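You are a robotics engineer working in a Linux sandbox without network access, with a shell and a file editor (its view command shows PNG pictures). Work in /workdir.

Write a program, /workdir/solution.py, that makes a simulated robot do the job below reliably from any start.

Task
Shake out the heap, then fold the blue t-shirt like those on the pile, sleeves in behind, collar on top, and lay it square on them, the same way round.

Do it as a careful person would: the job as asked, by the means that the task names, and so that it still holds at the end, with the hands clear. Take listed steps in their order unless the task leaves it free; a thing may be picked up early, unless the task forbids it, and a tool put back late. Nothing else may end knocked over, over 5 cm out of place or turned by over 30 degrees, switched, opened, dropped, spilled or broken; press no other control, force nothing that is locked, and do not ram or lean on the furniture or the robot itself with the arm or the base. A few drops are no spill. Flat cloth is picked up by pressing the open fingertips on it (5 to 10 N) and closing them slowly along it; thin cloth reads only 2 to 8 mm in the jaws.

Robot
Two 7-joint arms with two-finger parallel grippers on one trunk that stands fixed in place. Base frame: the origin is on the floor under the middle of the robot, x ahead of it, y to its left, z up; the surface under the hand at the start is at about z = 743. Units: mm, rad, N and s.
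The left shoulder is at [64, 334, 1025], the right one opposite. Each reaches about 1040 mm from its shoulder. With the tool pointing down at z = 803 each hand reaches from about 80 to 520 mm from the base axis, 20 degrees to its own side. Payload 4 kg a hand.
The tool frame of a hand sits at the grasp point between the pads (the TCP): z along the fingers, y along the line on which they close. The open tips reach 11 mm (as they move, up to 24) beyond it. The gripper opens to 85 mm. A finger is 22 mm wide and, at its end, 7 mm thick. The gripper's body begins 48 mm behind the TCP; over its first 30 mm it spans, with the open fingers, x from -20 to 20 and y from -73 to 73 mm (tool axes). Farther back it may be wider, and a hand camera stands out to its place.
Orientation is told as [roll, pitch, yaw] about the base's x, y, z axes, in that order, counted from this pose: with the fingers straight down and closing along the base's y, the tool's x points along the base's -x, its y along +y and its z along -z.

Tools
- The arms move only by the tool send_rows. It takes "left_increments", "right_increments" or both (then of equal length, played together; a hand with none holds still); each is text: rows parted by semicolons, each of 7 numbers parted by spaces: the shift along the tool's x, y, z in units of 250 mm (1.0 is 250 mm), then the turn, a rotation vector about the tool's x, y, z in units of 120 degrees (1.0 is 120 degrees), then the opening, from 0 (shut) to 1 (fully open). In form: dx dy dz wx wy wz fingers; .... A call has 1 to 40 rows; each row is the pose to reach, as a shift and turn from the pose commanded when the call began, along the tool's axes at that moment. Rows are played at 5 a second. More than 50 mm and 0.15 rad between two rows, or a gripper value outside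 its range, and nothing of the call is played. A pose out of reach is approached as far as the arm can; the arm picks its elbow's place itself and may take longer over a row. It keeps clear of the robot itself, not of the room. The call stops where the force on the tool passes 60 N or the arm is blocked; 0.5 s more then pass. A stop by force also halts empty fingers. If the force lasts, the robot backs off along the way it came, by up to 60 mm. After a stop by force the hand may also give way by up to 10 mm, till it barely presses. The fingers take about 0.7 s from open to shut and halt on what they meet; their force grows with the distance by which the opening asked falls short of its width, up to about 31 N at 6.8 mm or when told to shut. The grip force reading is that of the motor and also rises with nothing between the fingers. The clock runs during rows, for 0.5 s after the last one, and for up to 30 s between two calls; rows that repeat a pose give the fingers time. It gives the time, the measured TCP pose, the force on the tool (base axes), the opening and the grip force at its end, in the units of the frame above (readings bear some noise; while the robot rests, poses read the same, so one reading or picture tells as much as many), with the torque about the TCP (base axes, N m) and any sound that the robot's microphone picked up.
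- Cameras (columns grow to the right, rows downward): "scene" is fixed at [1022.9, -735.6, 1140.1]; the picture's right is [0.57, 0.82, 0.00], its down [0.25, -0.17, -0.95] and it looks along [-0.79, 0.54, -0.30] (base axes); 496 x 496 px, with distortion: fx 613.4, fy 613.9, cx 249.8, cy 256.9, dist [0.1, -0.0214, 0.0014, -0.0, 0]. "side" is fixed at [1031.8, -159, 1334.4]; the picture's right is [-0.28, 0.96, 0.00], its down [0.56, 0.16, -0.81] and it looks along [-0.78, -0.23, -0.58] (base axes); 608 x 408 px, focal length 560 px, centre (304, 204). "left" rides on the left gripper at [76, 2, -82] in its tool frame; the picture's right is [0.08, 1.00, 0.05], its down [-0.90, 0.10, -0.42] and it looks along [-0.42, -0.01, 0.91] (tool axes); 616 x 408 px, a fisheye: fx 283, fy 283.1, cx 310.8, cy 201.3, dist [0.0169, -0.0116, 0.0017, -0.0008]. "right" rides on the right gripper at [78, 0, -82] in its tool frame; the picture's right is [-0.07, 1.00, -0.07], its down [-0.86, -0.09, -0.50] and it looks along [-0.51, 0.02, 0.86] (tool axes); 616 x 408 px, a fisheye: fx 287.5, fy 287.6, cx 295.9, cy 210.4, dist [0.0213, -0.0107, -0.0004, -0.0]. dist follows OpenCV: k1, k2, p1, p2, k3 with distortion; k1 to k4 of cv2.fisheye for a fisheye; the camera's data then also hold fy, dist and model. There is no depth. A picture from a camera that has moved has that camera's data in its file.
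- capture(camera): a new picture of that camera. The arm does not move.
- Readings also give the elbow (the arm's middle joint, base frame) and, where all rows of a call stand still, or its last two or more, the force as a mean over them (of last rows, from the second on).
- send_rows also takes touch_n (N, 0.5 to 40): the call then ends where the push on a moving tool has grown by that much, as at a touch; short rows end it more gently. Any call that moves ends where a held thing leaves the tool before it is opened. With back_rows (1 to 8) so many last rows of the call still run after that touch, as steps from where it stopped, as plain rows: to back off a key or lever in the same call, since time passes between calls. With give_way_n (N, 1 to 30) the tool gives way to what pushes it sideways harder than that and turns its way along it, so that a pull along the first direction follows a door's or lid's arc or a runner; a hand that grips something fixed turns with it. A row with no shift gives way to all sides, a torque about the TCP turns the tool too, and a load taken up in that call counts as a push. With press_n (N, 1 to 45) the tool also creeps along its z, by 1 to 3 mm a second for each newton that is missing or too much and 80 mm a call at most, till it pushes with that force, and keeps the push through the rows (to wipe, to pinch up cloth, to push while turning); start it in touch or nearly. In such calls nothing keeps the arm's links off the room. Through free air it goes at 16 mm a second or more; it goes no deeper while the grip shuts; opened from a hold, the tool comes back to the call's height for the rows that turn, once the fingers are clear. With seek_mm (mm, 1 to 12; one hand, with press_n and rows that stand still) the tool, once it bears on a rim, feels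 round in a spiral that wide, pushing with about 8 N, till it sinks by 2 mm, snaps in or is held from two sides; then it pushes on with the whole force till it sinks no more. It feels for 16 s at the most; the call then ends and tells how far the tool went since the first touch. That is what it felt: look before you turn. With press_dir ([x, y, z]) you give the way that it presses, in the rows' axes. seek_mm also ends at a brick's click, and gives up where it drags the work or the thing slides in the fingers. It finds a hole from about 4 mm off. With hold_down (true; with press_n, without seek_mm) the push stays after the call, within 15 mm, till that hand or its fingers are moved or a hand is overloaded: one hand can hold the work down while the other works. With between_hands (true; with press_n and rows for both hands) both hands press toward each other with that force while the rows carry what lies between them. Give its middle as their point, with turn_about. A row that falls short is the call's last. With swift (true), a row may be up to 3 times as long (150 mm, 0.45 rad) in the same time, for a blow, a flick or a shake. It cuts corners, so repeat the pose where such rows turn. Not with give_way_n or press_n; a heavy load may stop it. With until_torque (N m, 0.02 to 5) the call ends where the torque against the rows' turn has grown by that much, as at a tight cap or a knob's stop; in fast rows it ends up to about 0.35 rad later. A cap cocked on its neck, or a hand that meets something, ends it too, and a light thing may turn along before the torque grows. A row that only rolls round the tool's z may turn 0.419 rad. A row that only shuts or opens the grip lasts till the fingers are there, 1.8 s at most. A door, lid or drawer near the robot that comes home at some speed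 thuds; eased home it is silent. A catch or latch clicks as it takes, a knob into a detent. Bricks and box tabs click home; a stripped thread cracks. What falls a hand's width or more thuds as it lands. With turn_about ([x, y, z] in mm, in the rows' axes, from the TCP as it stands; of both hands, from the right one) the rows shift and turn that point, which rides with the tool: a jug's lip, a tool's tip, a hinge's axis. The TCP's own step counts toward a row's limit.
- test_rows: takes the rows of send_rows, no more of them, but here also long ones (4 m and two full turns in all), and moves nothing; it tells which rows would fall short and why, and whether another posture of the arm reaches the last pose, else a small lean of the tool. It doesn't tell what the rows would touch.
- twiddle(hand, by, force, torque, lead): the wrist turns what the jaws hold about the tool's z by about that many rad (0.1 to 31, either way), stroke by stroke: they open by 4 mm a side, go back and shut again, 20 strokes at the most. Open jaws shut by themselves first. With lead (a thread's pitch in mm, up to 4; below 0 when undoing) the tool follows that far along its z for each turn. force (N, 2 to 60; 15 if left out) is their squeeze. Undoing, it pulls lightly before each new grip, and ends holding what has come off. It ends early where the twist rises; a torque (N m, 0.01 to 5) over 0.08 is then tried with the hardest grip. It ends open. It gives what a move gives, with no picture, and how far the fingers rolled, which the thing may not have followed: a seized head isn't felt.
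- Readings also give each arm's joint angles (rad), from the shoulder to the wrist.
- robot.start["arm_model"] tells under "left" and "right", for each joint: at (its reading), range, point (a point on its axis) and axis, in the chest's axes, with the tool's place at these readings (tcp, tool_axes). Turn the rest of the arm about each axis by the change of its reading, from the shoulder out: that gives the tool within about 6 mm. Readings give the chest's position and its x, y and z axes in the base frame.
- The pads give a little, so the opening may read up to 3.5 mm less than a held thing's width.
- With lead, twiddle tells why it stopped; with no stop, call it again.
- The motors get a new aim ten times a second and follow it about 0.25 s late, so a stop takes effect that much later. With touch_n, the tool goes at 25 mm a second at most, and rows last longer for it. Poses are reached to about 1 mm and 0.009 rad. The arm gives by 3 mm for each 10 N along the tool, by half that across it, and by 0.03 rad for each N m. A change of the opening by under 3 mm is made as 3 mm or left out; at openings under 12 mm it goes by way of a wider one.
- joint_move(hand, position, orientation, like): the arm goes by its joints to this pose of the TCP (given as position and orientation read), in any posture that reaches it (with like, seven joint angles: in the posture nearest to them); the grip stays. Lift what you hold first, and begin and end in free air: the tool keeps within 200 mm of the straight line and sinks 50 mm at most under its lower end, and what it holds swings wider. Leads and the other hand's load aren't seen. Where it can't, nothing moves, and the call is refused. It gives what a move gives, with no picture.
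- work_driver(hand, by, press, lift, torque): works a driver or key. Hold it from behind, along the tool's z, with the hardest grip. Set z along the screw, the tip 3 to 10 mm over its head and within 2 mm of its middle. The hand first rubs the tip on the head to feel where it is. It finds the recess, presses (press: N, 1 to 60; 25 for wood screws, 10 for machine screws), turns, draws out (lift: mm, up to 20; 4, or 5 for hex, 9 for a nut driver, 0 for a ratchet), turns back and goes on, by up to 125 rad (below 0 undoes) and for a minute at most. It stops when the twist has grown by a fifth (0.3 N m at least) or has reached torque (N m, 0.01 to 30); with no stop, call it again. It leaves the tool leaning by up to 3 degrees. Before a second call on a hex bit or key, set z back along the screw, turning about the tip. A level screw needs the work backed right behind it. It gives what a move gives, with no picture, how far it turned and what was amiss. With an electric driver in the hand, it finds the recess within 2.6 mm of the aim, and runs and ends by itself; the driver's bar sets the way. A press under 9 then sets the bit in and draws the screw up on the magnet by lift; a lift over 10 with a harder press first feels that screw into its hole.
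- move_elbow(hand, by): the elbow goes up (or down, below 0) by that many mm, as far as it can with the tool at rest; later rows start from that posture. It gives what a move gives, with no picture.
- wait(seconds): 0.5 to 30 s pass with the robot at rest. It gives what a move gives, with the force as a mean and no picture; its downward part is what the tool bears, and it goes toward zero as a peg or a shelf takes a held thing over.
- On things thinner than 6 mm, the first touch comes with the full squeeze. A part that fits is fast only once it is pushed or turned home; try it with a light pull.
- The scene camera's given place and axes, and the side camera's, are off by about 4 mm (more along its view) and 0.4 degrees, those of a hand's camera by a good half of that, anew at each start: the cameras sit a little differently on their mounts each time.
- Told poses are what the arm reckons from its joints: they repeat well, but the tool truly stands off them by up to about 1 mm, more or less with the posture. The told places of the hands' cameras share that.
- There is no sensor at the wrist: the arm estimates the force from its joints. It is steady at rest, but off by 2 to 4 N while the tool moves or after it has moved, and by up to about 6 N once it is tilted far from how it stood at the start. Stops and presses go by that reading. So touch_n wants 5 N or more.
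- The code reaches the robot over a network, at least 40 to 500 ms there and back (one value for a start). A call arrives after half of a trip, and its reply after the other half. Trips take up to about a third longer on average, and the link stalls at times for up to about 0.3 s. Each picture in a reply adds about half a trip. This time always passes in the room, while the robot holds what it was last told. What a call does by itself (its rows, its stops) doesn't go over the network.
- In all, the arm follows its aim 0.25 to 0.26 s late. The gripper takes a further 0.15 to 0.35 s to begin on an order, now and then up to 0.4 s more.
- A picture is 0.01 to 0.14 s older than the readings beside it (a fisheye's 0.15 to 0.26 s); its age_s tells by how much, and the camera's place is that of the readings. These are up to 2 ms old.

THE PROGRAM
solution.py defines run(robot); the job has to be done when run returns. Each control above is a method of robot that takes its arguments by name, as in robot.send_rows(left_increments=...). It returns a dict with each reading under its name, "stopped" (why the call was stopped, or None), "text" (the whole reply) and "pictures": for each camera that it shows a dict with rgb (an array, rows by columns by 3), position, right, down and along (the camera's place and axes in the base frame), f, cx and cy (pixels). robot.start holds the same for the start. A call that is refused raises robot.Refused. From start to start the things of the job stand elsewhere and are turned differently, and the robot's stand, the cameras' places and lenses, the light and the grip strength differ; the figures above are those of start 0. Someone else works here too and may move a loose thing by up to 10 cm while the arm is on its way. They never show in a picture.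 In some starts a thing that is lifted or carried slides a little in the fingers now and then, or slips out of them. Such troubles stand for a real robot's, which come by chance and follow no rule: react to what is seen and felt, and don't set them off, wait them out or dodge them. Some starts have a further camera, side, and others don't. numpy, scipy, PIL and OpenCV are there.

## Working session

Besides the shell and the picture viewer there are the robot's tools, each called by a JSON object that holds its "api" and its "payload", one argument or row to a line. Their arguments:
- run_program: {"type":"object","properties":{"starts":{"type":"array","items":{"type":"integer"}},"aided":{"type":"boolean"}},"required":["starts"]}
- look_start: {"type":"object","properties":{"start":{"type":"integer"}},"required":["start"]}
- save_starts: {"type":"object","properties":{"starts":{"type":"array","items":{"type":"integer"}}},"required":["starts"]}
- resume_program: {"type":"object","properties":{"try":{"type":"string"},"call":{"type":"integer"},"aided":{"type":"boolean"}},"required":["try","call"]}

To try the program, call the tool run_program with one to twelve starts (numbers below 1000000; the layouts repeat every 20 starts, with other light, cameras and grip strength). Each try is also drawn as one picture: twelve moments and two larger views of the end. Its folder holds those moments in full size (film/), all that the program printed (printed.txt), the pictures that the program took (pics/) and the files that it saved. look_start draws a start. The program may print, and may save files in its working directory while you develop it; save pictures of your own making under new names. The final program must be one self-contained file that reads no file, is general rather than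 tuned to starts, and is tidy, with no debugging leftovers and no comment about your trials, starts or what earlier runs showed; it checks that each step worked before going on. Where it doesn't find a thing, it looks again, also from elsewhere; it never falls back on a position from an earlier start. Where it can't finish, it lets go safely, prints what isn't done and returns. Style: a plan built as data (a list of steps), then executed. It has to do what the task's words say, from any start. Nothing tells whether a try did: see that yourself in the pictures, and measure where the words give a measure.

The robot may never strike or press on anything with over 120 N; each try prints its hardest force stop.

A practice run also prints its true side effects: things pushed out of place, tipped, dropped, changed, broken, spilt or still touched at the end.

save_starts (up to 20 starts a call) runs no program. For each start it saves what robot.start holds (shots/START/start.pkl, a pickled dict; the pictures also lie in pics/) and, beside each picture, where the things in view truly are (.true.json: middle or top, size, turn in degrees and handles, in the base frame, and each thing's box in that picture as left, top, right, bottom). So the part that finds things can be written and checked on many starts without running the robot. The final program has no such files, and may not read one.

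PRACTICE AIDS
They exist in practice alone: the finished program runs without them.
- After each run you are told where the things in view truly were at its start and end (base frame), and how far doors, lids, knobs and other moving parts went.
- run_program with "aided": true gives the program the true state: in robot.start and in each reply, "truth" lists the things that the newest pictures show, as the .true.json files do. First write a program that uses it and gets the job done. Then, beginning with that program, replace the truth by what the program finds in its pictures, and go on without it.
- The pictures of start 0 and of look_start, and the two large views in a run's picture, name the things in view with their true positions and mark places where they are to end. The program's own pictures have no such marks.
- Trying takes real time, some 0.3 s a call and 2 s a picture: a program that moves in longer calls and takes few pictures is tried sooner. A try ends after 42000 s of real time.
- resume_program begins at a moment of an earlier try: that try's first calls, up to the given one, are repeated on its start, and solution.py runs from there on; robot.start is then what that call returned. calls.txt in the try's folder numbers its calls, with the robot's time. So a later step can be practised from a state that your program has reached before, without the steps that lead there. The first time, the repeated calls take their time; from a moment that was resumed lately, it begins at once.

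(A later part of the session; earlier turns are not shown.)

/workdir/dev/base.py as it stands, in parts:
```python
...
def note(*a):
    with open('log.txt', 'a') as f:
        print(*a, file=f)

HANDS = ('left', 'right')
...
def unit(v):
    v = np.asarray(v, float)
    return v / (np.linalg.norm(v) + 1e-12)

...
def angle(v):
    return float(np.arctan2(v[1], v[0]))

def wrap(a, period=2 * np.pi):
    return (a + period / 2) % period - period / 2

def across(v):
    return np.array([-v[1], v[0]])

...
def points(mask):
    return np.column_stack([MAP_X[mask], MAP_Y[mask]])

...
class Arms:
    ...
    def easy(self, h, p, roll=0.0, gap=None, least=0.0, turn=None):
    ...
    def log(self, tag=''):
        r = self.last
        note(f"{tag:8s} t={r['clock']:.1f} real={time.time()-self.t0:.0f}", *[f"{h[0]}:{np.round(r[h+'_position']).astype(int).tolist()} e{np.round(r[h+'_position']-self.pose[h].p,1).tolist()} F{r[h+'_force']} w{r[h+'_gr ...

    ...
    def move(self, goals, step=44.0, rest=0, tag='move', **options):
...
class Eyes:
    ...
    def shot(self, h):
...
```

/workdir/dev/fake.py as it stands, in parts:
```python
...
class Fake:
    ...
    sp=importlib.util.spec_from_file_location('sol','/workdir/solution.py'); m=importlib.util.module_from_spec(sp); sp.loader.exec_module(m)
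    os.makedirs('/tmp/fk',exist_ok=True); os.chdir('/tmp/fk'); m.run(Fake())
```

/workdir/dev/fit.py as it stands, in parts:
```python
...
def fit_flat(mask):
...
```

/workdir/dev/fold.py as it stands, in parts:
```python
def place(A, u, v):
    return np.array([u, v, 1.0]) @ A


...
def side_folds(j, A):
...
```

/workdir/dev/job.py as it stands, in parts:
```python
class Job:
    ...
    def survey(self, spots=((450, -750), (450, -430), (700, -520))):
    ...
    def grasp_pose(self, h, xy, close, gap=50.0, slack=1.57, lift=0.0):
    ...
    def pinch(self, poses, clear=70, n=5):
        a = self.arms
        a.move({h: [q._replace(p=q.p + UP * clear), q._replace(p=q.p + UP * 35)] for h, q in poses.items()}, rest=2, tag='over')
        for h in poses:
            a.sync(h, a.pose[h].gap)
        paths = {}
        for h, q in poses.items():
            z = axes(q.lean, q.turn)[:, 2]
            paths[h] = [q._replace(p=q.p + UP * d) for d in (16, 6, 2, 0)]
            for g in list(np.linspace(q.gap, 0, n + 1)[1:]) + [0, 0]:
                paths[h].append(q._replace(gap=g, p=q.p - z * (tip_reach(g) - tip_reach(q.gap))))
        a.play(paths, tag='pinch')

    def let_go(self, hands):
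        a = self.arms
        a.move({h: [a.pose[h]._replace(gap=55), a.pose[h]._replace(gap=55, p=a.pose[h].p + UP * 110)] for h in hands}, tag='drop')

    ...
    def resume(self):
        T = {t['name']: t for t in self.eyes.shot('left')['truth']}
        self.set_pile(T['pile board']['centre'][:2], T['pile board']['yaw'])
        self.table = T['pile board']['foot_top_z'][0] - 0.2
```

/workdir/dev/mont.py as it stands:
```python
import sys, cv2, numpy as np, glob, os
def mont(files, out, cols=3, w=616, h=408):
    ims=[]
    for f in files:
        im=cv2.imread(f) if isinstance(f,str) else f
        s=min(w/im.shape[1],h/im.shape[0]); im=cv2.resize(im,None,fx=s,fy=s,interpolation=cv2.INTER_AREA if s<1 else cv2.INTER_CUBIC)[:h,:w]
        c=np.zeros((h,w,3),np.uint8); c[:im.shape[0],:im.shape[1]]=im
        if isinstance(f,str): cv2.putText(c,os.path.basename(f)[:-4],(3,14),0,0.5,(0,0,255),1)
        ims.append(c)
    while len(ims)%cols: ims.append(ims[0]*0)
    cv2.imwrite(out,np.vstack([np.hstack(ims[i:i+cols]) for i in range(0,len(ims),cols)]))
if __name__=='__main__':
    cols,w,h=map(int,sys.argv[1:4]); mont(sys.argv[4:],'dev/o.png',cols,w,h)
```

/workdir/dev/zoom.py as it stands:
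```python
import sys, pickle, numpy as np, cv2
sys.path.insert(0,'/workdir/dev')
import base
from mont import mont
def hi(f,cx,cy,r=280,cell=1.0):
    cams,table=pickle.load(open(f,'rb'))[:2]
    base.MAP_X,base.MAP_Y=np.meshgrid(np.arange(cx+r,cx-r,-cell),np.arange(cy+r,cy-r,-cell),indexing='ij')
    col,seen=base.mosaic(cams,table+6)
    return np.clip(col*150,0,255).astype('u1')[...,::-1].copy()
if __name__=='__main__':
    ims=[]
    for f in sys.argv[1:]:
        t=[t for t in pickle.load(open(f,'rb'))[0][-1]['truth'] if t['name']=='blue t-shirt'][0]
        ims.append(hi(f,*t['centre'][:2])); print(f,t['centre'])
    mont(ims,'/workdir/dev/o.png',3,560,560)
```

{"api": "run_program", "payload": {
  "starts": [0],
  "aided": true
}}

```text
start 0: the program ran to its end; ended at 70 s after 29 calls; force stops 0; side effects: none; picture: runs/009_start0/film.png
truly, at the start (base frame, mm): blue t-shirt middle [583.0, -373.0, 770.0], its own corners (two of the hem, then the upper outer ends) [[632.0, -416.0, 744.0], [644.0, -325.0, 744.0], [629.0, -288.0, 744.0], [587.0, -466.0, 744.0]], the middle of its top edge [503.0, -310.0, 744.0], 20% lying open; folded blue t-shirt middle [521.0, -49.0, 782.0], turned -111.0 degrees; folded blue t-shirt middle [527.0, -47.0, 761.0], turned -113.0 degrees; pile board middle [525.0, -48.0, 747.0], turned -112.0 degrees
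truly, at the end (base frame, mm): blue t-shirt middle [583.0, -373.0, 770.0], its own corners (two of the hem, then the upper outer ends) [[632.0, -416.0, 744.0], [644.0, -325.0, 744.0], [629.0, -288.0, 744.0], [587.0, -466.0, 744.0]], the middle of its top edge [503.0, -310.0, 744.0], 20% lying open; folded blue t-shirt middle [521.0, -49.0, 782.0], turned -111.0 degrees; folded blue t-shirt middle [527.0, -47.0, 761.0], turned -113.0 degrees; pile board middle [525.0, -48.0, 747.0], turned -112.0 degrees
none 2.9 0.0
.3 2.9 0.0
.6 2.5 0.0
1.1 1.7 0.0
2.2 1.7 0.0
r.006 1.7 0.0
r.012 1.8 0.0
r.025 1.7 0.0
220 1.5707963267948966 [599.8, 60.7, 950.2] [599.0, -160.2, 950.3] 
220 0 [600.6, 59.5, 950.4] [599.2, -160.3, 950.3] 
180 1.5707963267948966 [600.6, 39.8, 950.2] [599.3, -139.8, 950.3] 
180 0 [600.6, 40.1, 950.4] [599.0, -140.1, 949.9] 
160 1.5707963267948966 [600.7, 30.2, 950.1] [599.0, -130.3, 950.7] 
160 0 [600.8, 30.3, 949.9] [599.5, -130.7, 950.6] 
140 1.5707963267948966 [600.8, 20.3, 950.4] [598.3, -120.6, 949.9] 
140 0 [600.5, 20.3, 950.5] [598.9, -121.1, 950.6] 
120 1.5707963267948966 [600.3, 9.9, 950.6] [598.9, -110.4, 950.6] 
120 0 [602.5, 15.6, 950.5] [600.0, -116.1, 950.3]
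```

```bash
cd /workdir; grep touch runs/009_start0/log.txt | cut -c150-
```

```text
d in row 11 (right hand): the force on the tool changed by as much as was asked; the commanded pose now lies on the row's line, as far along as the tool got
```

```bash
cd /workdir && python3 - <<'E'
s=open('dev/job.py').read()
s=s.replace('''            for g in list(np.linspace(q.gap, 0, n + 1)[1:]) + [0, 0]:
                paths[h].append(q._replace(gap=g, p=''','''            for i, g in enumerate(list(np.linspace(q.gap, 0, n + 1)[1:]) + [0]):
                paths[h].append(q._replace(gap=g, turn=q.turn + 0.008 * (1 - i % 2), p=''')
s=s.replace("for d in (16, 6, 2, 0)]","for d in (14, 4, 0)]")
open('dev/job.py','w').write(s)
E
cat >> dev/fold.py <<'E'


def edge_point(P, c, out, band=8, reach=70):
    near = P[(abs((P - c) @ across(out)) < band) & (np.linalg.norm(P - c, axis=1) < reach)]
    return c + out * (np.sort((near - c) @ out)[-4:].mean() + 1)


def shoulder_poses(j, A, u, gap=36, inset=6):
    P = points(j.mask)
    ax = unit(A[1])
    pts = [edge_point(P, place(A, s * u, 400), ax) - ax * inset for s in (1, -1)]
    pts.sort(key=lambda p: -p[1])
    return {h: j.grasp_pose(h, p, ax, gap, slack=0.4) for h, p in zip(HANDS, pts)}


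def lay_toward(j, qs, end):
    a = j.arms
    j.pinch(qs)
    j.eyes.shot('right')
    d = a.pose['left'].p[:2] - a.pose['right'].p[:2]
    width = np.linalg.norm(d) + 8
    turns = {h: a.pose[h].turn + wrap(np.pi / 2 - angle(d)) for h in HANDS}
    def both(x, z, w):
        yl = j.free - 100
        return {h: a.easy(h, [x, y, j.table + z], turn=turns[h]) for h, y in zip(HANDS, (yl, yl - w))}
    way = [both(500, 200, width), both(end + 350, 470, width), both(end + 460, 450, width)]
    a.move({h: [w[h] for w in way] for h in HANDS}, tag='lift2')
    j.eyes.shot('scene'); j.eyes.shot('side')
    way = [both(end + 230, 210, width), both(end + 30, 50, width), both(end, 34, width)]
    a.move({h: [w[h] for w in way] for h in HANDS}, tag='lay2')
    j.let_go(HANDS)
E
cat > dev/e6.py <<'E'
def run(robot):
    j = Job(robot); a = j.arms
    j.resume()
    j.mask = j.survey()
    cost, A = fit_flat(j.mask); note('fit', cost, A.round(2).tolist())
    lay_toward(j, shoulder_poses(j, A, 122), 310)
    j.mask = j.survey()
    cost, A = fit_flat(j.mask); note('fit', cost, A.round(2).tolist())
    side_folds(j, A)
E
cat > dev/mk.sh <<'E'
cd /workdir; cat dev/base.py dev/job.py dev/fit.py dev/fold.py dev/$1.py > solution.py; rm -f /tmp/fk/log.txt; python3 dev/fake.py $2
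E
python3 - <<'E'
s=open('/workdir/dev/fake.py').read()
s=s.replace("    os.makedirs('/tmp/fk'","""    if len(sys.argv)>1:
        cams,table=pickle.load(open(sys.argv[1],'rb'))[:2]; real=m.mosaic; m.mosaic=lambda c,z: real(cams,table+6)
        n=int(sys.argv[1].split('start')[1].split('/')[0])%20
    else: n=0
    os.makedirs('/tmp/fk'""").replace("m.run(Fake())","m.run(Fake(n))")
open('/workdir/dev/fake.py','w').write(s)
E
sh dev/mk.sh e6 runs/007_start11/map02.pkl; grep -v look /tmp/fk/log.txt | sed 's/e\[[^]]*\] F\[[^]]*\]//g' | head -12 | cut -c1-150
```

```text
truth 1 [[473.0, -428.0, 741.0], [516.0, -509.0, 741.0], [550.0, -530.0, 740.0], [481.0, -361.0, 740.0]] [640.0, -439.0, 741.0] 0.2 812.0 area 121840
fit 4.138096008474917 [[0.06, 0.97], [-0.9, 0.07], [770.9, -490.75]]
over     t=12.8 real=0 l:[426, -342, 798]  w36.0 r:[411, -582, 797]  w36.0 
pinch    t=15.3 real=0 l:[426, -342, 764]  w4 r:[411, -582, 762]  w4 
lift2    t=19.4 real=0 l:[770, -381, 1189]  w4 r:[770, -630, 1189]  w4 
lay2     t=23.1 real=0 l:[310, -381, 773]  w4 r:[310, -630, 773]  w4 
drop     t=24.6 real=0 l:[310, -381, 883]  w55.0 r:[310, -630, 883]  w55.0 
truth 2 [[473.0, -428.0, 741.0], [516.0, -509.0, 741.0], [550.0, -530.0, 740.0], [481.0, -361.0, 740.0]] [640.0, -439.0, 741.0] 0.2 812.0 area 121840
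fit 4.138096008474917 [[0.06, 0.97], [-0.9, 0.07], [770.9, -490.75]]
over     t=35.6 real=1 l:[430, 60, 1069]  w85.0 r:[483, -297, 796]  w40.0 
pinch    t=38.1 real=1 l:[430, 60, 1069]  w85.0 r:[483, -297, 762]  w4 
fold     t=40.8 real=1 l:[430, 60, 1069]  w85.0 r:[473, -470, 775]  w4 
```

{"api": "resume_program", "payload": {
  "try": "007_start11",
  "call": 85,
  "aided": true
}}

```text
start 11: the program ran to its end; ended at 325 s after 73 calls; force stops 0; side effects: none; picture: runs/010_start11/film.png
truly, at the start (base frame, mm): blue t-shirt middle [538.0, -435.0, 767.0], its own corners (two of the hem, then the upper outer ends) [[473.0, -428.0, 741.0], [516.0, -509.0, 741.0], [550.0, -530.0, 740.0], [481.0, -361.0, 740.0]], the middle of its top edge [640.0, -439.0, 741.0], 20% lying open; folded blue t-shirt middle [568.0, -150.0, 778.0], turned -97.0 degrees; folded blue t-shirt middle [576.0, -153.0, 757.0], turned -99.0 degrees; pile board middle [573.0, -148.0, 743.0], turned -98.0 degrees
truly, at the end (base frame, mm): blue t-shirt middle [478.0, -493.0, 748.0], its own corners (two of the hem, then the upper outer ends) [[697.0, -481.0, 745.0], [697.0, -562.0, 753.0], [395.0, -397.0, 765.0], [404.0, -536.0, 756.0]], the middle of its top edge [275.0, -495.0, 739.0], 49% lying open; folded blue t-shirt middle [568.0, -150.0, 778.0], turned -97.0 degrees; folded blue t-shirt middle [576.0, -153.0, 757.0], turned -99.0 degrees; pile board middle [573.0, -148.0, 743.0], turned -98.0 degrees
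```

```bash
cd /workdir; cat > dev/lg.sh <<'E'
grep -v '^look' /workdir/runs/$1/log.txt | sed 's/l:\[4[23][0-9], [56][0-9], [^r]*r:/r:/; s/real=/R/; s/\.0\b//g; s/, /,/g' | cut -c1-190
E
sh dev/lg.sh 010_start11; python3 dev/zoom.py runs/010_start11/map0[2-6].pkl >/dev/null
```

```text
truth 1 [[737,-349,751],[719,-623,769],[458,-700,745],[473,-361,755]] [383,-457,749] 0.82 781 area 122836
fit 4.181731086310203 [[0.06,0.97],[-0.9,0.07],[771.84,-490.61]]
over     t=217.7 R9 l:[423,-340,796] e[-0.9,1.1,-1.9] F[-0.5,0.2,-0.2] w36.4 r:[413,-583,796] e[1.4,-0.5,-0.1] F[-1.4,-2,0.4] w36 
pinch    t=220.7 R24 l:[424,-341,767] e[0.2,-0.5,2.5] F[0.1,-1.3,3.7] w2.1 r:[413,-583,765] e[1.3,-0.9,2.6] F[1.4,0.3,6.6] w2.4 
lift2    t=224.9 R51 l:[770,-379,1190] e[0,2.2,0.8] F[-1.4,0,-0.3] w2.1 r:[771,-632,1190] e[0.6,-1.1,0.8] F[0.4,-0.6,0.9] w2.4 
lay2     t=229.8 R81 l:[310,-381,773] e[-0.2,-0,0.3] F[-0.8,-2.8,1.8] w2.1 r:[310,-631,773] e[0,0.2,0.1] F[2.1,-0.2,1.4] w2.4 
drop     t=232.8 R90 l:[310,-381,884] e[-0.2,0.5,0.7] F[-1.6,0.1,-0.8] w55.3 r:[310,-631,882] e[-0.5,-0.2,-0.5] F[1.3,-0.2,0.4] w54.9 
truth 2 [[703,-379,763],[684,-664,761],[356,-743,748],[381,-268,749]] [272,-499,742] 0.95 763 area 144736
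fit 1.765266660484414 [[0.06,1.01],[-0.99,0.06],[697.7,-519.54]]
over     t=247.1 R99 r:[400,-266,796] e[1.4,-0.9,0] F[1.7,-0.1,0.6] w39.9 
pinch    t=249.5 R112 r:[399,-264,765] e[0,0.4,2.6] F[-0.9,-2.5,6.1] w2.1 
fold     t=253.3 R140 r:[381,-567,775] e[-0.3,0.3,0.2] F[2.3,0.5,1] w2.1 
off      t=255.9 R157 r:[379,-608,855] e[-0.4,0.1,0.6] F[1.2,0.1,0.8] w30.1 
truth 3 [[711,-421,745],[684,-663,761],[353,-739,751],[382,-558,759]] [275,-491,739] 0.75 768 area 113760
over     t=267.9 R166 r:[693,-401,797] e[-0.5,-0.3,0.9] F[2.3,0.4,0.2] w36.4 
pinch    t=270.3 R179 r:[694,-401,766] e[0.5,-0.4,3.7] F[0.9,-1,5.5] w3.5 
fold     t=272.9 R201 r:[680,-491,775] e[0.4,0.8,0.2] F[2,0.1,2.3] w3.5 
off      t=275.2 R215 r:[674,-531,855] e[0.3,0.4,0.4] F[1.1,-0.2,0.4] w29.7 
truth 4 [[698,-484,746],[690,-656,760],[354,-739,750],[388,-557,759]] [275,-492,738] 0.74 768 area 109616
over     t=287.6 R225 r:[379,-733,795] e[-0.1,0,-1.2] F[1.5,-0.1,0.7] w40.2 
pinch    t=290 R239 r:[380,-733,765] e[0.8,-0.1,2.7] F[1.3,0.4,5.3] w2.1 
fold     t=294 R269 r:[395,-441,774] e[-0.8,0.2,-0.3] F[0.6,-2.7,0.3] w2.1 
off      t=296.3 R286 r:[397,-401,855] e[-1.3,0.5,0.6] F[1.7,-1.2,-0.8] w30.1 
truth 5 [[697,-482,745],[652,-617,757],[394,-396,766],[402,-536,757]] [275,-495,739] 0.49 771 area 71944
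over     t=307.4 R300 r:[634,-615,797] e[-0.2,0.4,0.1] F[1.1,0.1,0.3] w36 
pinch    t=309.8 R313 r:[635,-614,765] e[0.4,0.5,2.7] F[1.1,0.9,5.7] w2.4 
fold     t=312.9 R334 r:[685,-548,775] e[0.1,0.2,-0] F[1.5,-1.5,0.7] w2.4 
off      t=315.8 R346 r:[704,-520,812] e[-5.5,-4.1,-42.9] F[-0.5,-1.8,-0.6] w30.4 
   off by right 43 [-0.065,1.496,-0.19,0.038,0.724,1.864,-1.107]
truth 6 [[697,-481,745],[697,-562,753],[395,-397,765],[404,-536,756]] [275,-495,739] 0.49 770 area 72596
```

View /workdir/dev/o.png

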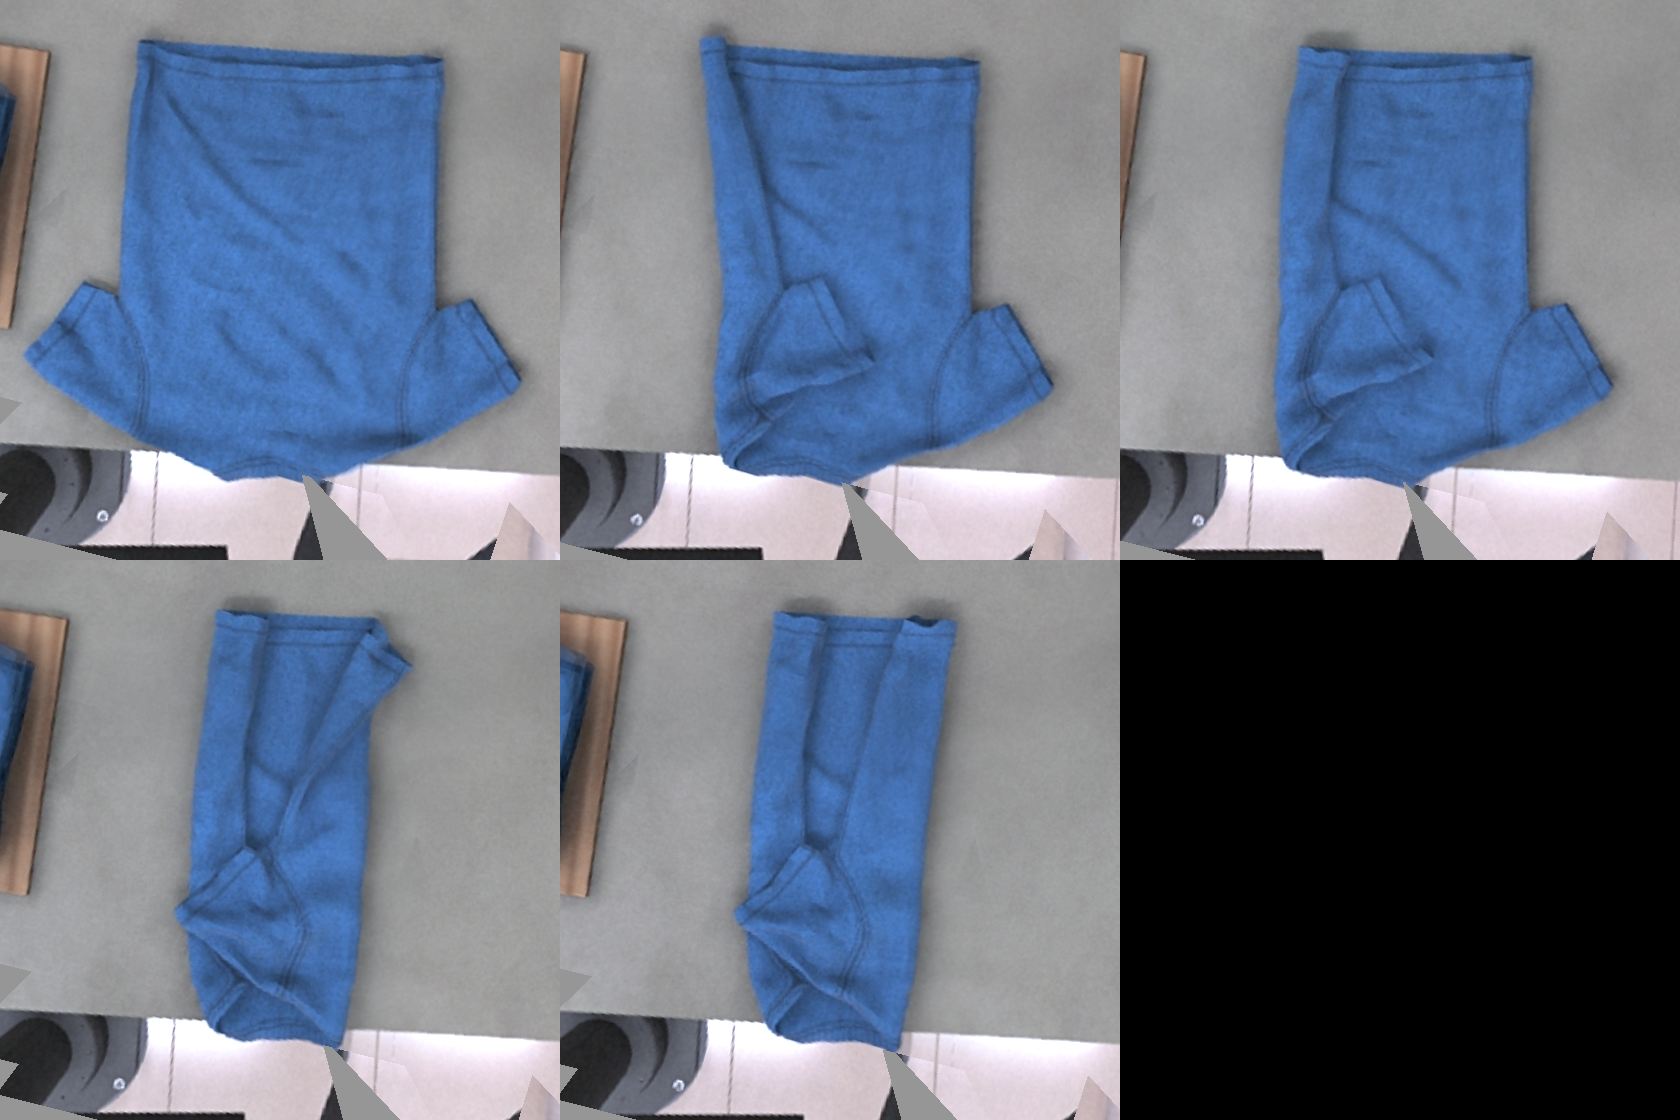

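```bash
cd /workdir; ls runs/010_start11/pics/*.png | xargs -n1 basename | tr '\n' ' '; f=($(ls runs/010_start11/pics/*.png | grep -v /000_)); python3 dev/mont.py 3 500 331 ${f[4]} ${f[6]} ${f[10]} ${f[11]} ${f[12]} ${f[17]}
```

```text
113_right.png 114_left.png 117_right.png 119_right.png 121_right.png 125_right.png 127_scene.png 128_side.png 132_right.png 135_right.png 137_right.png 140_right.png 143_right.png 144_side.png 147_right.png 149_right.png 151_right.png 155_right.png 157_right.png 158_side.png 161_right.png 163_right.png 166_right.png 169_right.png 171_right.png 172_side.png 176_right.png 178_right.png 180_right.png 183_right.png 185_right.png 186_side.png 190_right.png 192_right.png 194_right.png 
```

View /workdir/dev/o.png

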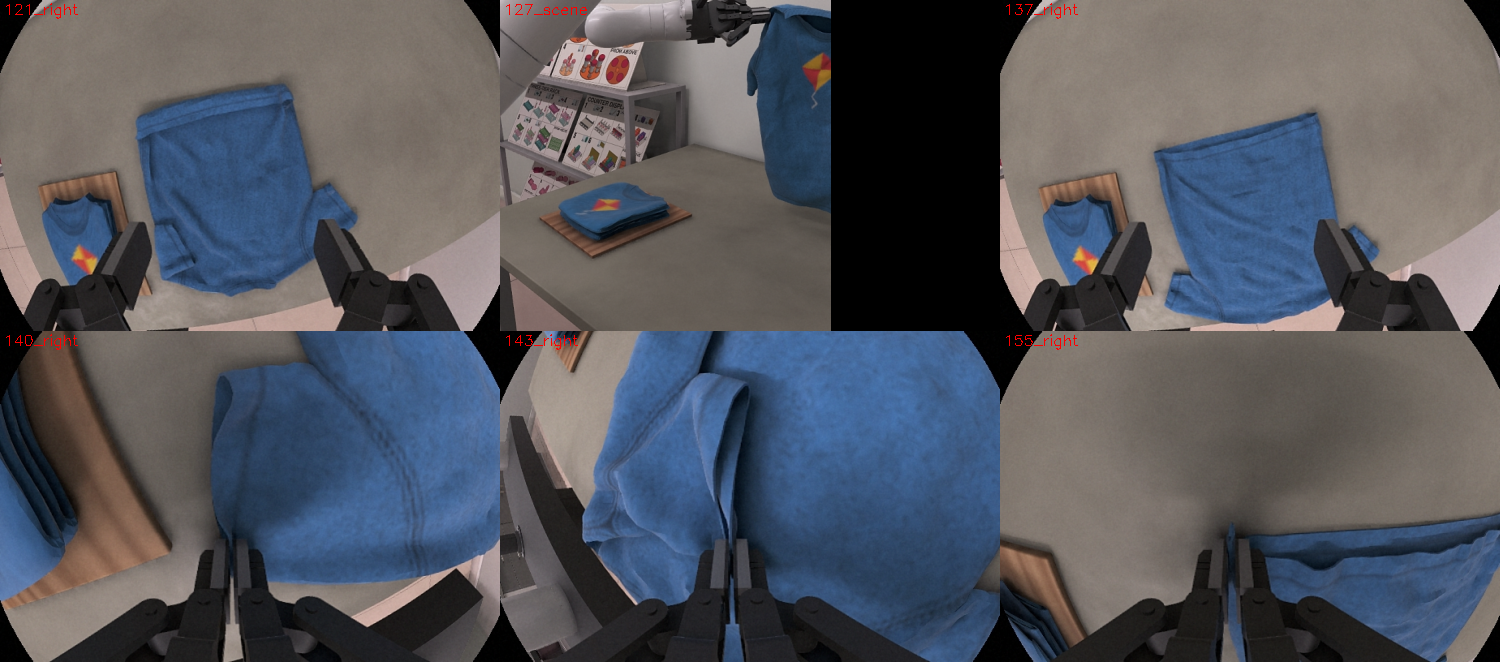

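```bash
cd /workdir; ls; ls dev runs; cat dev/base.py
```

```text
dev
pics
runs
shots
solution.py
start0
dev:
base.py
e1.py
e2.py
e3.py
e4.py
e5.py
e6.py
fake.py
fit.py
fold.py
geo.py
job.py
lg.sh
maps.py
mk.sh
mont.py
o.png
ov0.png
ov1.png
overview.py
t1.py
zoom.py

runs:
002_start1
004_start0
005_start0
005_start1
005_start2
006_start0
006_start1
006_start11
006_start13
006_start19
006_start2
006_start3
006_start4
006_start5
006_start6
006_start7
006_start8
007_start11
008_start0
009_start0
010_start11
import time, pickle
from collections import namedtuple
import cv2
import numpy as np
from scipy import ndimage
from scipy.spatial.transform import Rotation as Rot

def note(*a):
    with open('log.txt', 'a') as f:
        print(*a, file=f)

HANDS = ('left', 'right')
DOWN = np.diag([-1.0, 1.0, -1.0])
UP = np.array([0.0, 0.0, 1.0])
UPPER_ARM, FOREARM, WRIST = 420.8, 314.4, 309.5
FULL = 85.0
CELL = 2.0
MAP_X, MAP_Y = np.meshgrid(np.arange(1150, 150, -CELL), np.arange(350, -1250, -CELL), indexing='ij')

Pose = namedtuple('Pose', 'p lean turn gap')


def unit(v):
    v = np.asarray(v, float)
    return v / (np.linalg.norm(v) + 1e-12)

def heading(a):
    return np.array([np.cos(a), np.sin(a)])

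def angle(v):
    return float(np.arctan2(v[1], v[0]))

def wrap(a, period=2 * np.pi):
    return (a + period / 2) % period - period / 2

def across(v):
    return np.array([-v[1], v[0]])

def at(xy, z):
    return np.array([xy[0], xy[1], z], float)

def tip_reach(gap):
    return 24 - 57 * (1 - np.sqrt(1 - ((gap / 2 - 6) / 57) ** 2))

def axes(lean, turn):
    swing = Rot.from_rotvec([lean[1], -lean[0], 0])
    return (swing * Rot.from_euler('z', turn + np.pi)).as_matrix() @ DOWN

def blend(a, b, s):
    return Pose(*(u + (v - u) * s for u, v in zip(a, b)))

def to_cell(xy):
    xy = np.asarray(xy, float)
    return np.stack([MAP_Y[0, 0] - xy[..., 1], MAP_X[0, 0] - xy[..., 0]], -1) / CELL

def to_world(cr):
    cr = np.asarray(cr, float)
    return np.stack([MAP_X[0, 0] - cr[..., 1] * CELL, MAP_Y[0, 0] - cr[..., 0] * CELL], -1)

def points(mask):
    return np.column_stack([MAP_X[mask], MAP_Y[mask]])

def project(cam, pts):
    p = np.asarray(pts, float) - cam['position']
    x, y, z = p @ cam['right'], p @ cam['down'], p @ cam['along']
    k = cam['dist']
    r = np.hypot(x, y) + 1e-9
    t = np.arctan2(r, z)
    t2 = t * t
    d = t * (1 + t2 * (k[0] + t2 * (k[1] + t2 * (k[2] + t2 * k[3])))) / r
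    u, v = cam['f'] * x * d + cam['cx'], cam['fy'] * y * d + cam['cy']
    h, w = cam['rgb'].shape[:2]
    return u, v, (t < 1.0) & (u > 2) & (u < w - 3) & (v > 2) & (v < h - 3)


class Arms:
    def __init__(self, robot, shoulders=None):
        self.robot = robot
        self.last = robot.start
        self.shoulder = {'left': np.array([62, 332, 1025.]), 'right': np.array([62, -332, 1025.])}
        self.pose = {}
        for h in HANDS:
            self.sync(h, self.last[h + '_gripper_width'] if self.last[h + '_grasp_force'] < 5 else 0)
        self.t0 = time.time()

    def measured(self, h):
        return np.array(self.last[h + '_position']), Rot.from_euler('xyz', self.last[h + '_orientation']).as_matrix() @ DOWN

    def bearing(self, h, p):
        return angle(np.asarray(p)[:2] - self.shoulder[h][:2])

    def sync(self, h, gap):
        p, R = self.measured(h)
        lean = unit(R[:2, 2]) * np.arccos(np.clip(-R[2, 2], -1, 1))
        flat = Rot.from_rotvec([-lean[1], lean[0], 0]).apply(R[:, 0])
        near = self.pose[h].turn if h in self.pose else self.bearing(h, p) + self.last[h + '_joint angles'][6] * (-1 if h == 'left' else 1)
        self.pose[h] = Pose(p, lean, near + wrap(angle(flat) - near), min(gap, FULL))

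    def reaches(self, h, p, lean, stretch=722.0, bend=1.9):
        z = axes(lean, 0)[:, 2]
        w = p - WRIST * z - self.shoulder[h]
        d = np.linalg.norm(w)
        if not 270 < d < stretch:
            return False
        a = np.arccos((FOREARM ** 2 + d * d - UPPER_ARM ** 2) / (2 * FOREARM * d))
        w = w / d
        fore = w * np.cos(a) - unit(UP - w * w[2]) * np.sin(a)
        return np.arccos(fore @ z) < bend

    def easy(self, h, p, roll=0.0, gap=None, least=0.0, turn=None):
        p = np.asarray(p, float)
        b = self.bearing(h, p)
        for tilt in np.arange(least, 2.0, 0.02):
            if self.reaches(h, p, heading(b) * tilt, 712):
                break
        else:
            note('out of reach', h, p)
            tilt = np.arccos(-unit(p - self.shoulder[h])[2])
        return Pose(p, heading(b) * tilt, b + roll if turn is None else turn, self.pose[h].gap if gap is None else gap)

    def log(self, tag=''):
        r = self.last
        note(f"{tag:8s} t={r['clock']:.1f} real={time.time()-self.t0:.0f}", *[f"{h[0]}:{np.round(r[h+'_position']).astype(int).tolist()} e{np.round(r[h+'_position']-self.pose[h].p,1).tolist()} F{r[h+'_force']} w{r[h+'_gripper_width']}" for h in HANDS], (r['stopped'] or '')[:300])

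    def play(self, paths, tag='play', **options):
        n = max(len(p) for p in paths.values())
        for first in range(0, n, 40):
            texts = {}
            for h, path in paths.items():
                p0, R0 = self.pose[h].p, axes(self.pose[h].lean, self.pose[h].turn)
                rows = []
                for i in range(first, min(n, first + 40)):
                    q = path[min(i, len(path) - 1)]
                    shift = R0.T @ (q.p - p0) / 250
                    turn = Rot.from_matrix(R0.T @ axes(q.lean, q.turn)).as_rotvec() / np.radians(120)
                    rows.append(' '.join(f'{v:.5f}' for v in (*shift, *turn, np.clip(q.gap / FULL, 0, 1))))
                self.pose[h] = q
                texts[h + '_increments'] = '; '.join(rows)
            self.last = self.robot.send_rows(**texts, **options)
            self.log(tag)
            for h in paths:
                err = np.linalg.norm(self.measured(h)[0] - self.pose[h].p)
                if self.last['stopped'] or 'press_n' in options or (err > 12 and 'swift' not in options):
                    if err > 8: note('   off by', h, round(err), self.last[h + '_joint angles'])
                    self.sync(h, self.pose[h].gap)
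            if self.last['stopped']:
                break
        return self.last

    def move(self, goals, step=44.0, rest=0, tag='move', **options):
        goals = {h: [g] if isinstance(g, Pose) else g for h, g in goals.items()}
        paths = {h: [self.pose[h]] for h in goals}
        for k in range(max(len(g) for g in goals.values())):
            legs = {h: (paths[h][-1], g[min(k, len(g) - 1)]) for h, g in goals.items()}
            n = max(max(np.linalg.norm(b.p - a.p) / step, (np.linalg.norm(b.lean - a.lean) + abs(b.turn - a.turn)) / 0.2, 1) for a, b in legs.values())
            n = int(np.ceil(n))
            while True:
                new = {h: [blend(a, b, i / n) for i in range(n + 1)] for h, (a, b) in legs.items()}
                worst = max(Rot.from_matrix(axes(a.lean, a.turn).T @ axes(b.lean, b.turn)).magnitude() for q in new.values() for a, b in zip(q, q[1:]))
                if worst < 0.135:
                    break
                n += 1
            for h in goals:
                paths[h] += new[h][1:]
        return self.play({h: p[1:] + p[-1:] * rest for h, p in paths.items()}, tag, **options)


class Eyes:
    def __init__(self, arms):
        self.arms = arms
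        self.n = 0

    def shot(self, h):
        r = self.arms.robot.capture(camera=h)
        cam = dict(r['pictures'][h])
        if h in HANDS:
            cam['tool'] = self.arms.measured(h)
            cam['gap'] = self.arms.last[h + '_gripper_width']
        self.truth = ([t for t in r.get('truth', []) if t['name'] == 'blue t-shirt'] or [None])[0]
        cam['truth'] = r.get('truth')
        return cam


def flatten(cam, z):
    grid = np.stack([MAP_X, MAP_Y, np.full(MAP_X.shape, z)], -1)
    u, v, seen = project(cam, grid)
    p, R = cam['tool']
    eye, ray = (cam['position'] - p) @ R, (grid - cam['position']) @ R
    for face in (14, -14):
        s = (face - eye[0]) / np.minimum(ray[..., 0], -1e-6)
        y, depth = np.abs(eye[1] + s * ray[..., 1]), eye[2] + s * ray[..., 2]
        outer = cam['gap'] / 2 + 16 + np.clip(-5 - depth, 0, 45)
        seen &= ~((s < 1) & (depth < tip_reach(cam['gap']) + 4) & (y < outer) & ((y > cam['gap'] / 2 - 5) | (depth < -22)))
    rgb = cv2.remap(cam['rgb'], u.astype('f4'), v.astype('f4'), cv2.INTER_LINEAR)
    steep = (cam['position'][2] - z) / np.linalg.norm(grid - cam['position'], axis=-1)
    return rgb, seen, steep


def mosaic(cams, z):
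    total, weight = np.zeros(MAP_X.shape + (3,)), np.zeros(MAP_X.shape)
    for cam in cams:
        rgb, seen, steep = flatten(cam, z)
        rgb = rgb.astype(float) + 6
        sample = rgb[seen & (MAP_X > 380) & (MAP_X < 1000) & (MAP_Y < 50) & (MAP_Y > -1100)]
        hue = np.log(sample[:, 2] / sample[:, 0])
        table = np.median(sample[hue < np.percentile(hue, 25) + 0.25], 0)
        w = seen * steep ** 24
        total += rgb / table * w[..., None]
        weight += w
    return np.where(weight[..., None] > 0, total / np.maximum(weight, 1e-300)[..., None], 1.0), weight > 0


def cloth_mask(colour):
    blue = np.log(colour[..., 2] / colour[..., 0]) > 0.55
    return ndimage.binary_fill_holes(ndimage.binary_opening(blue, iterations=1))
```

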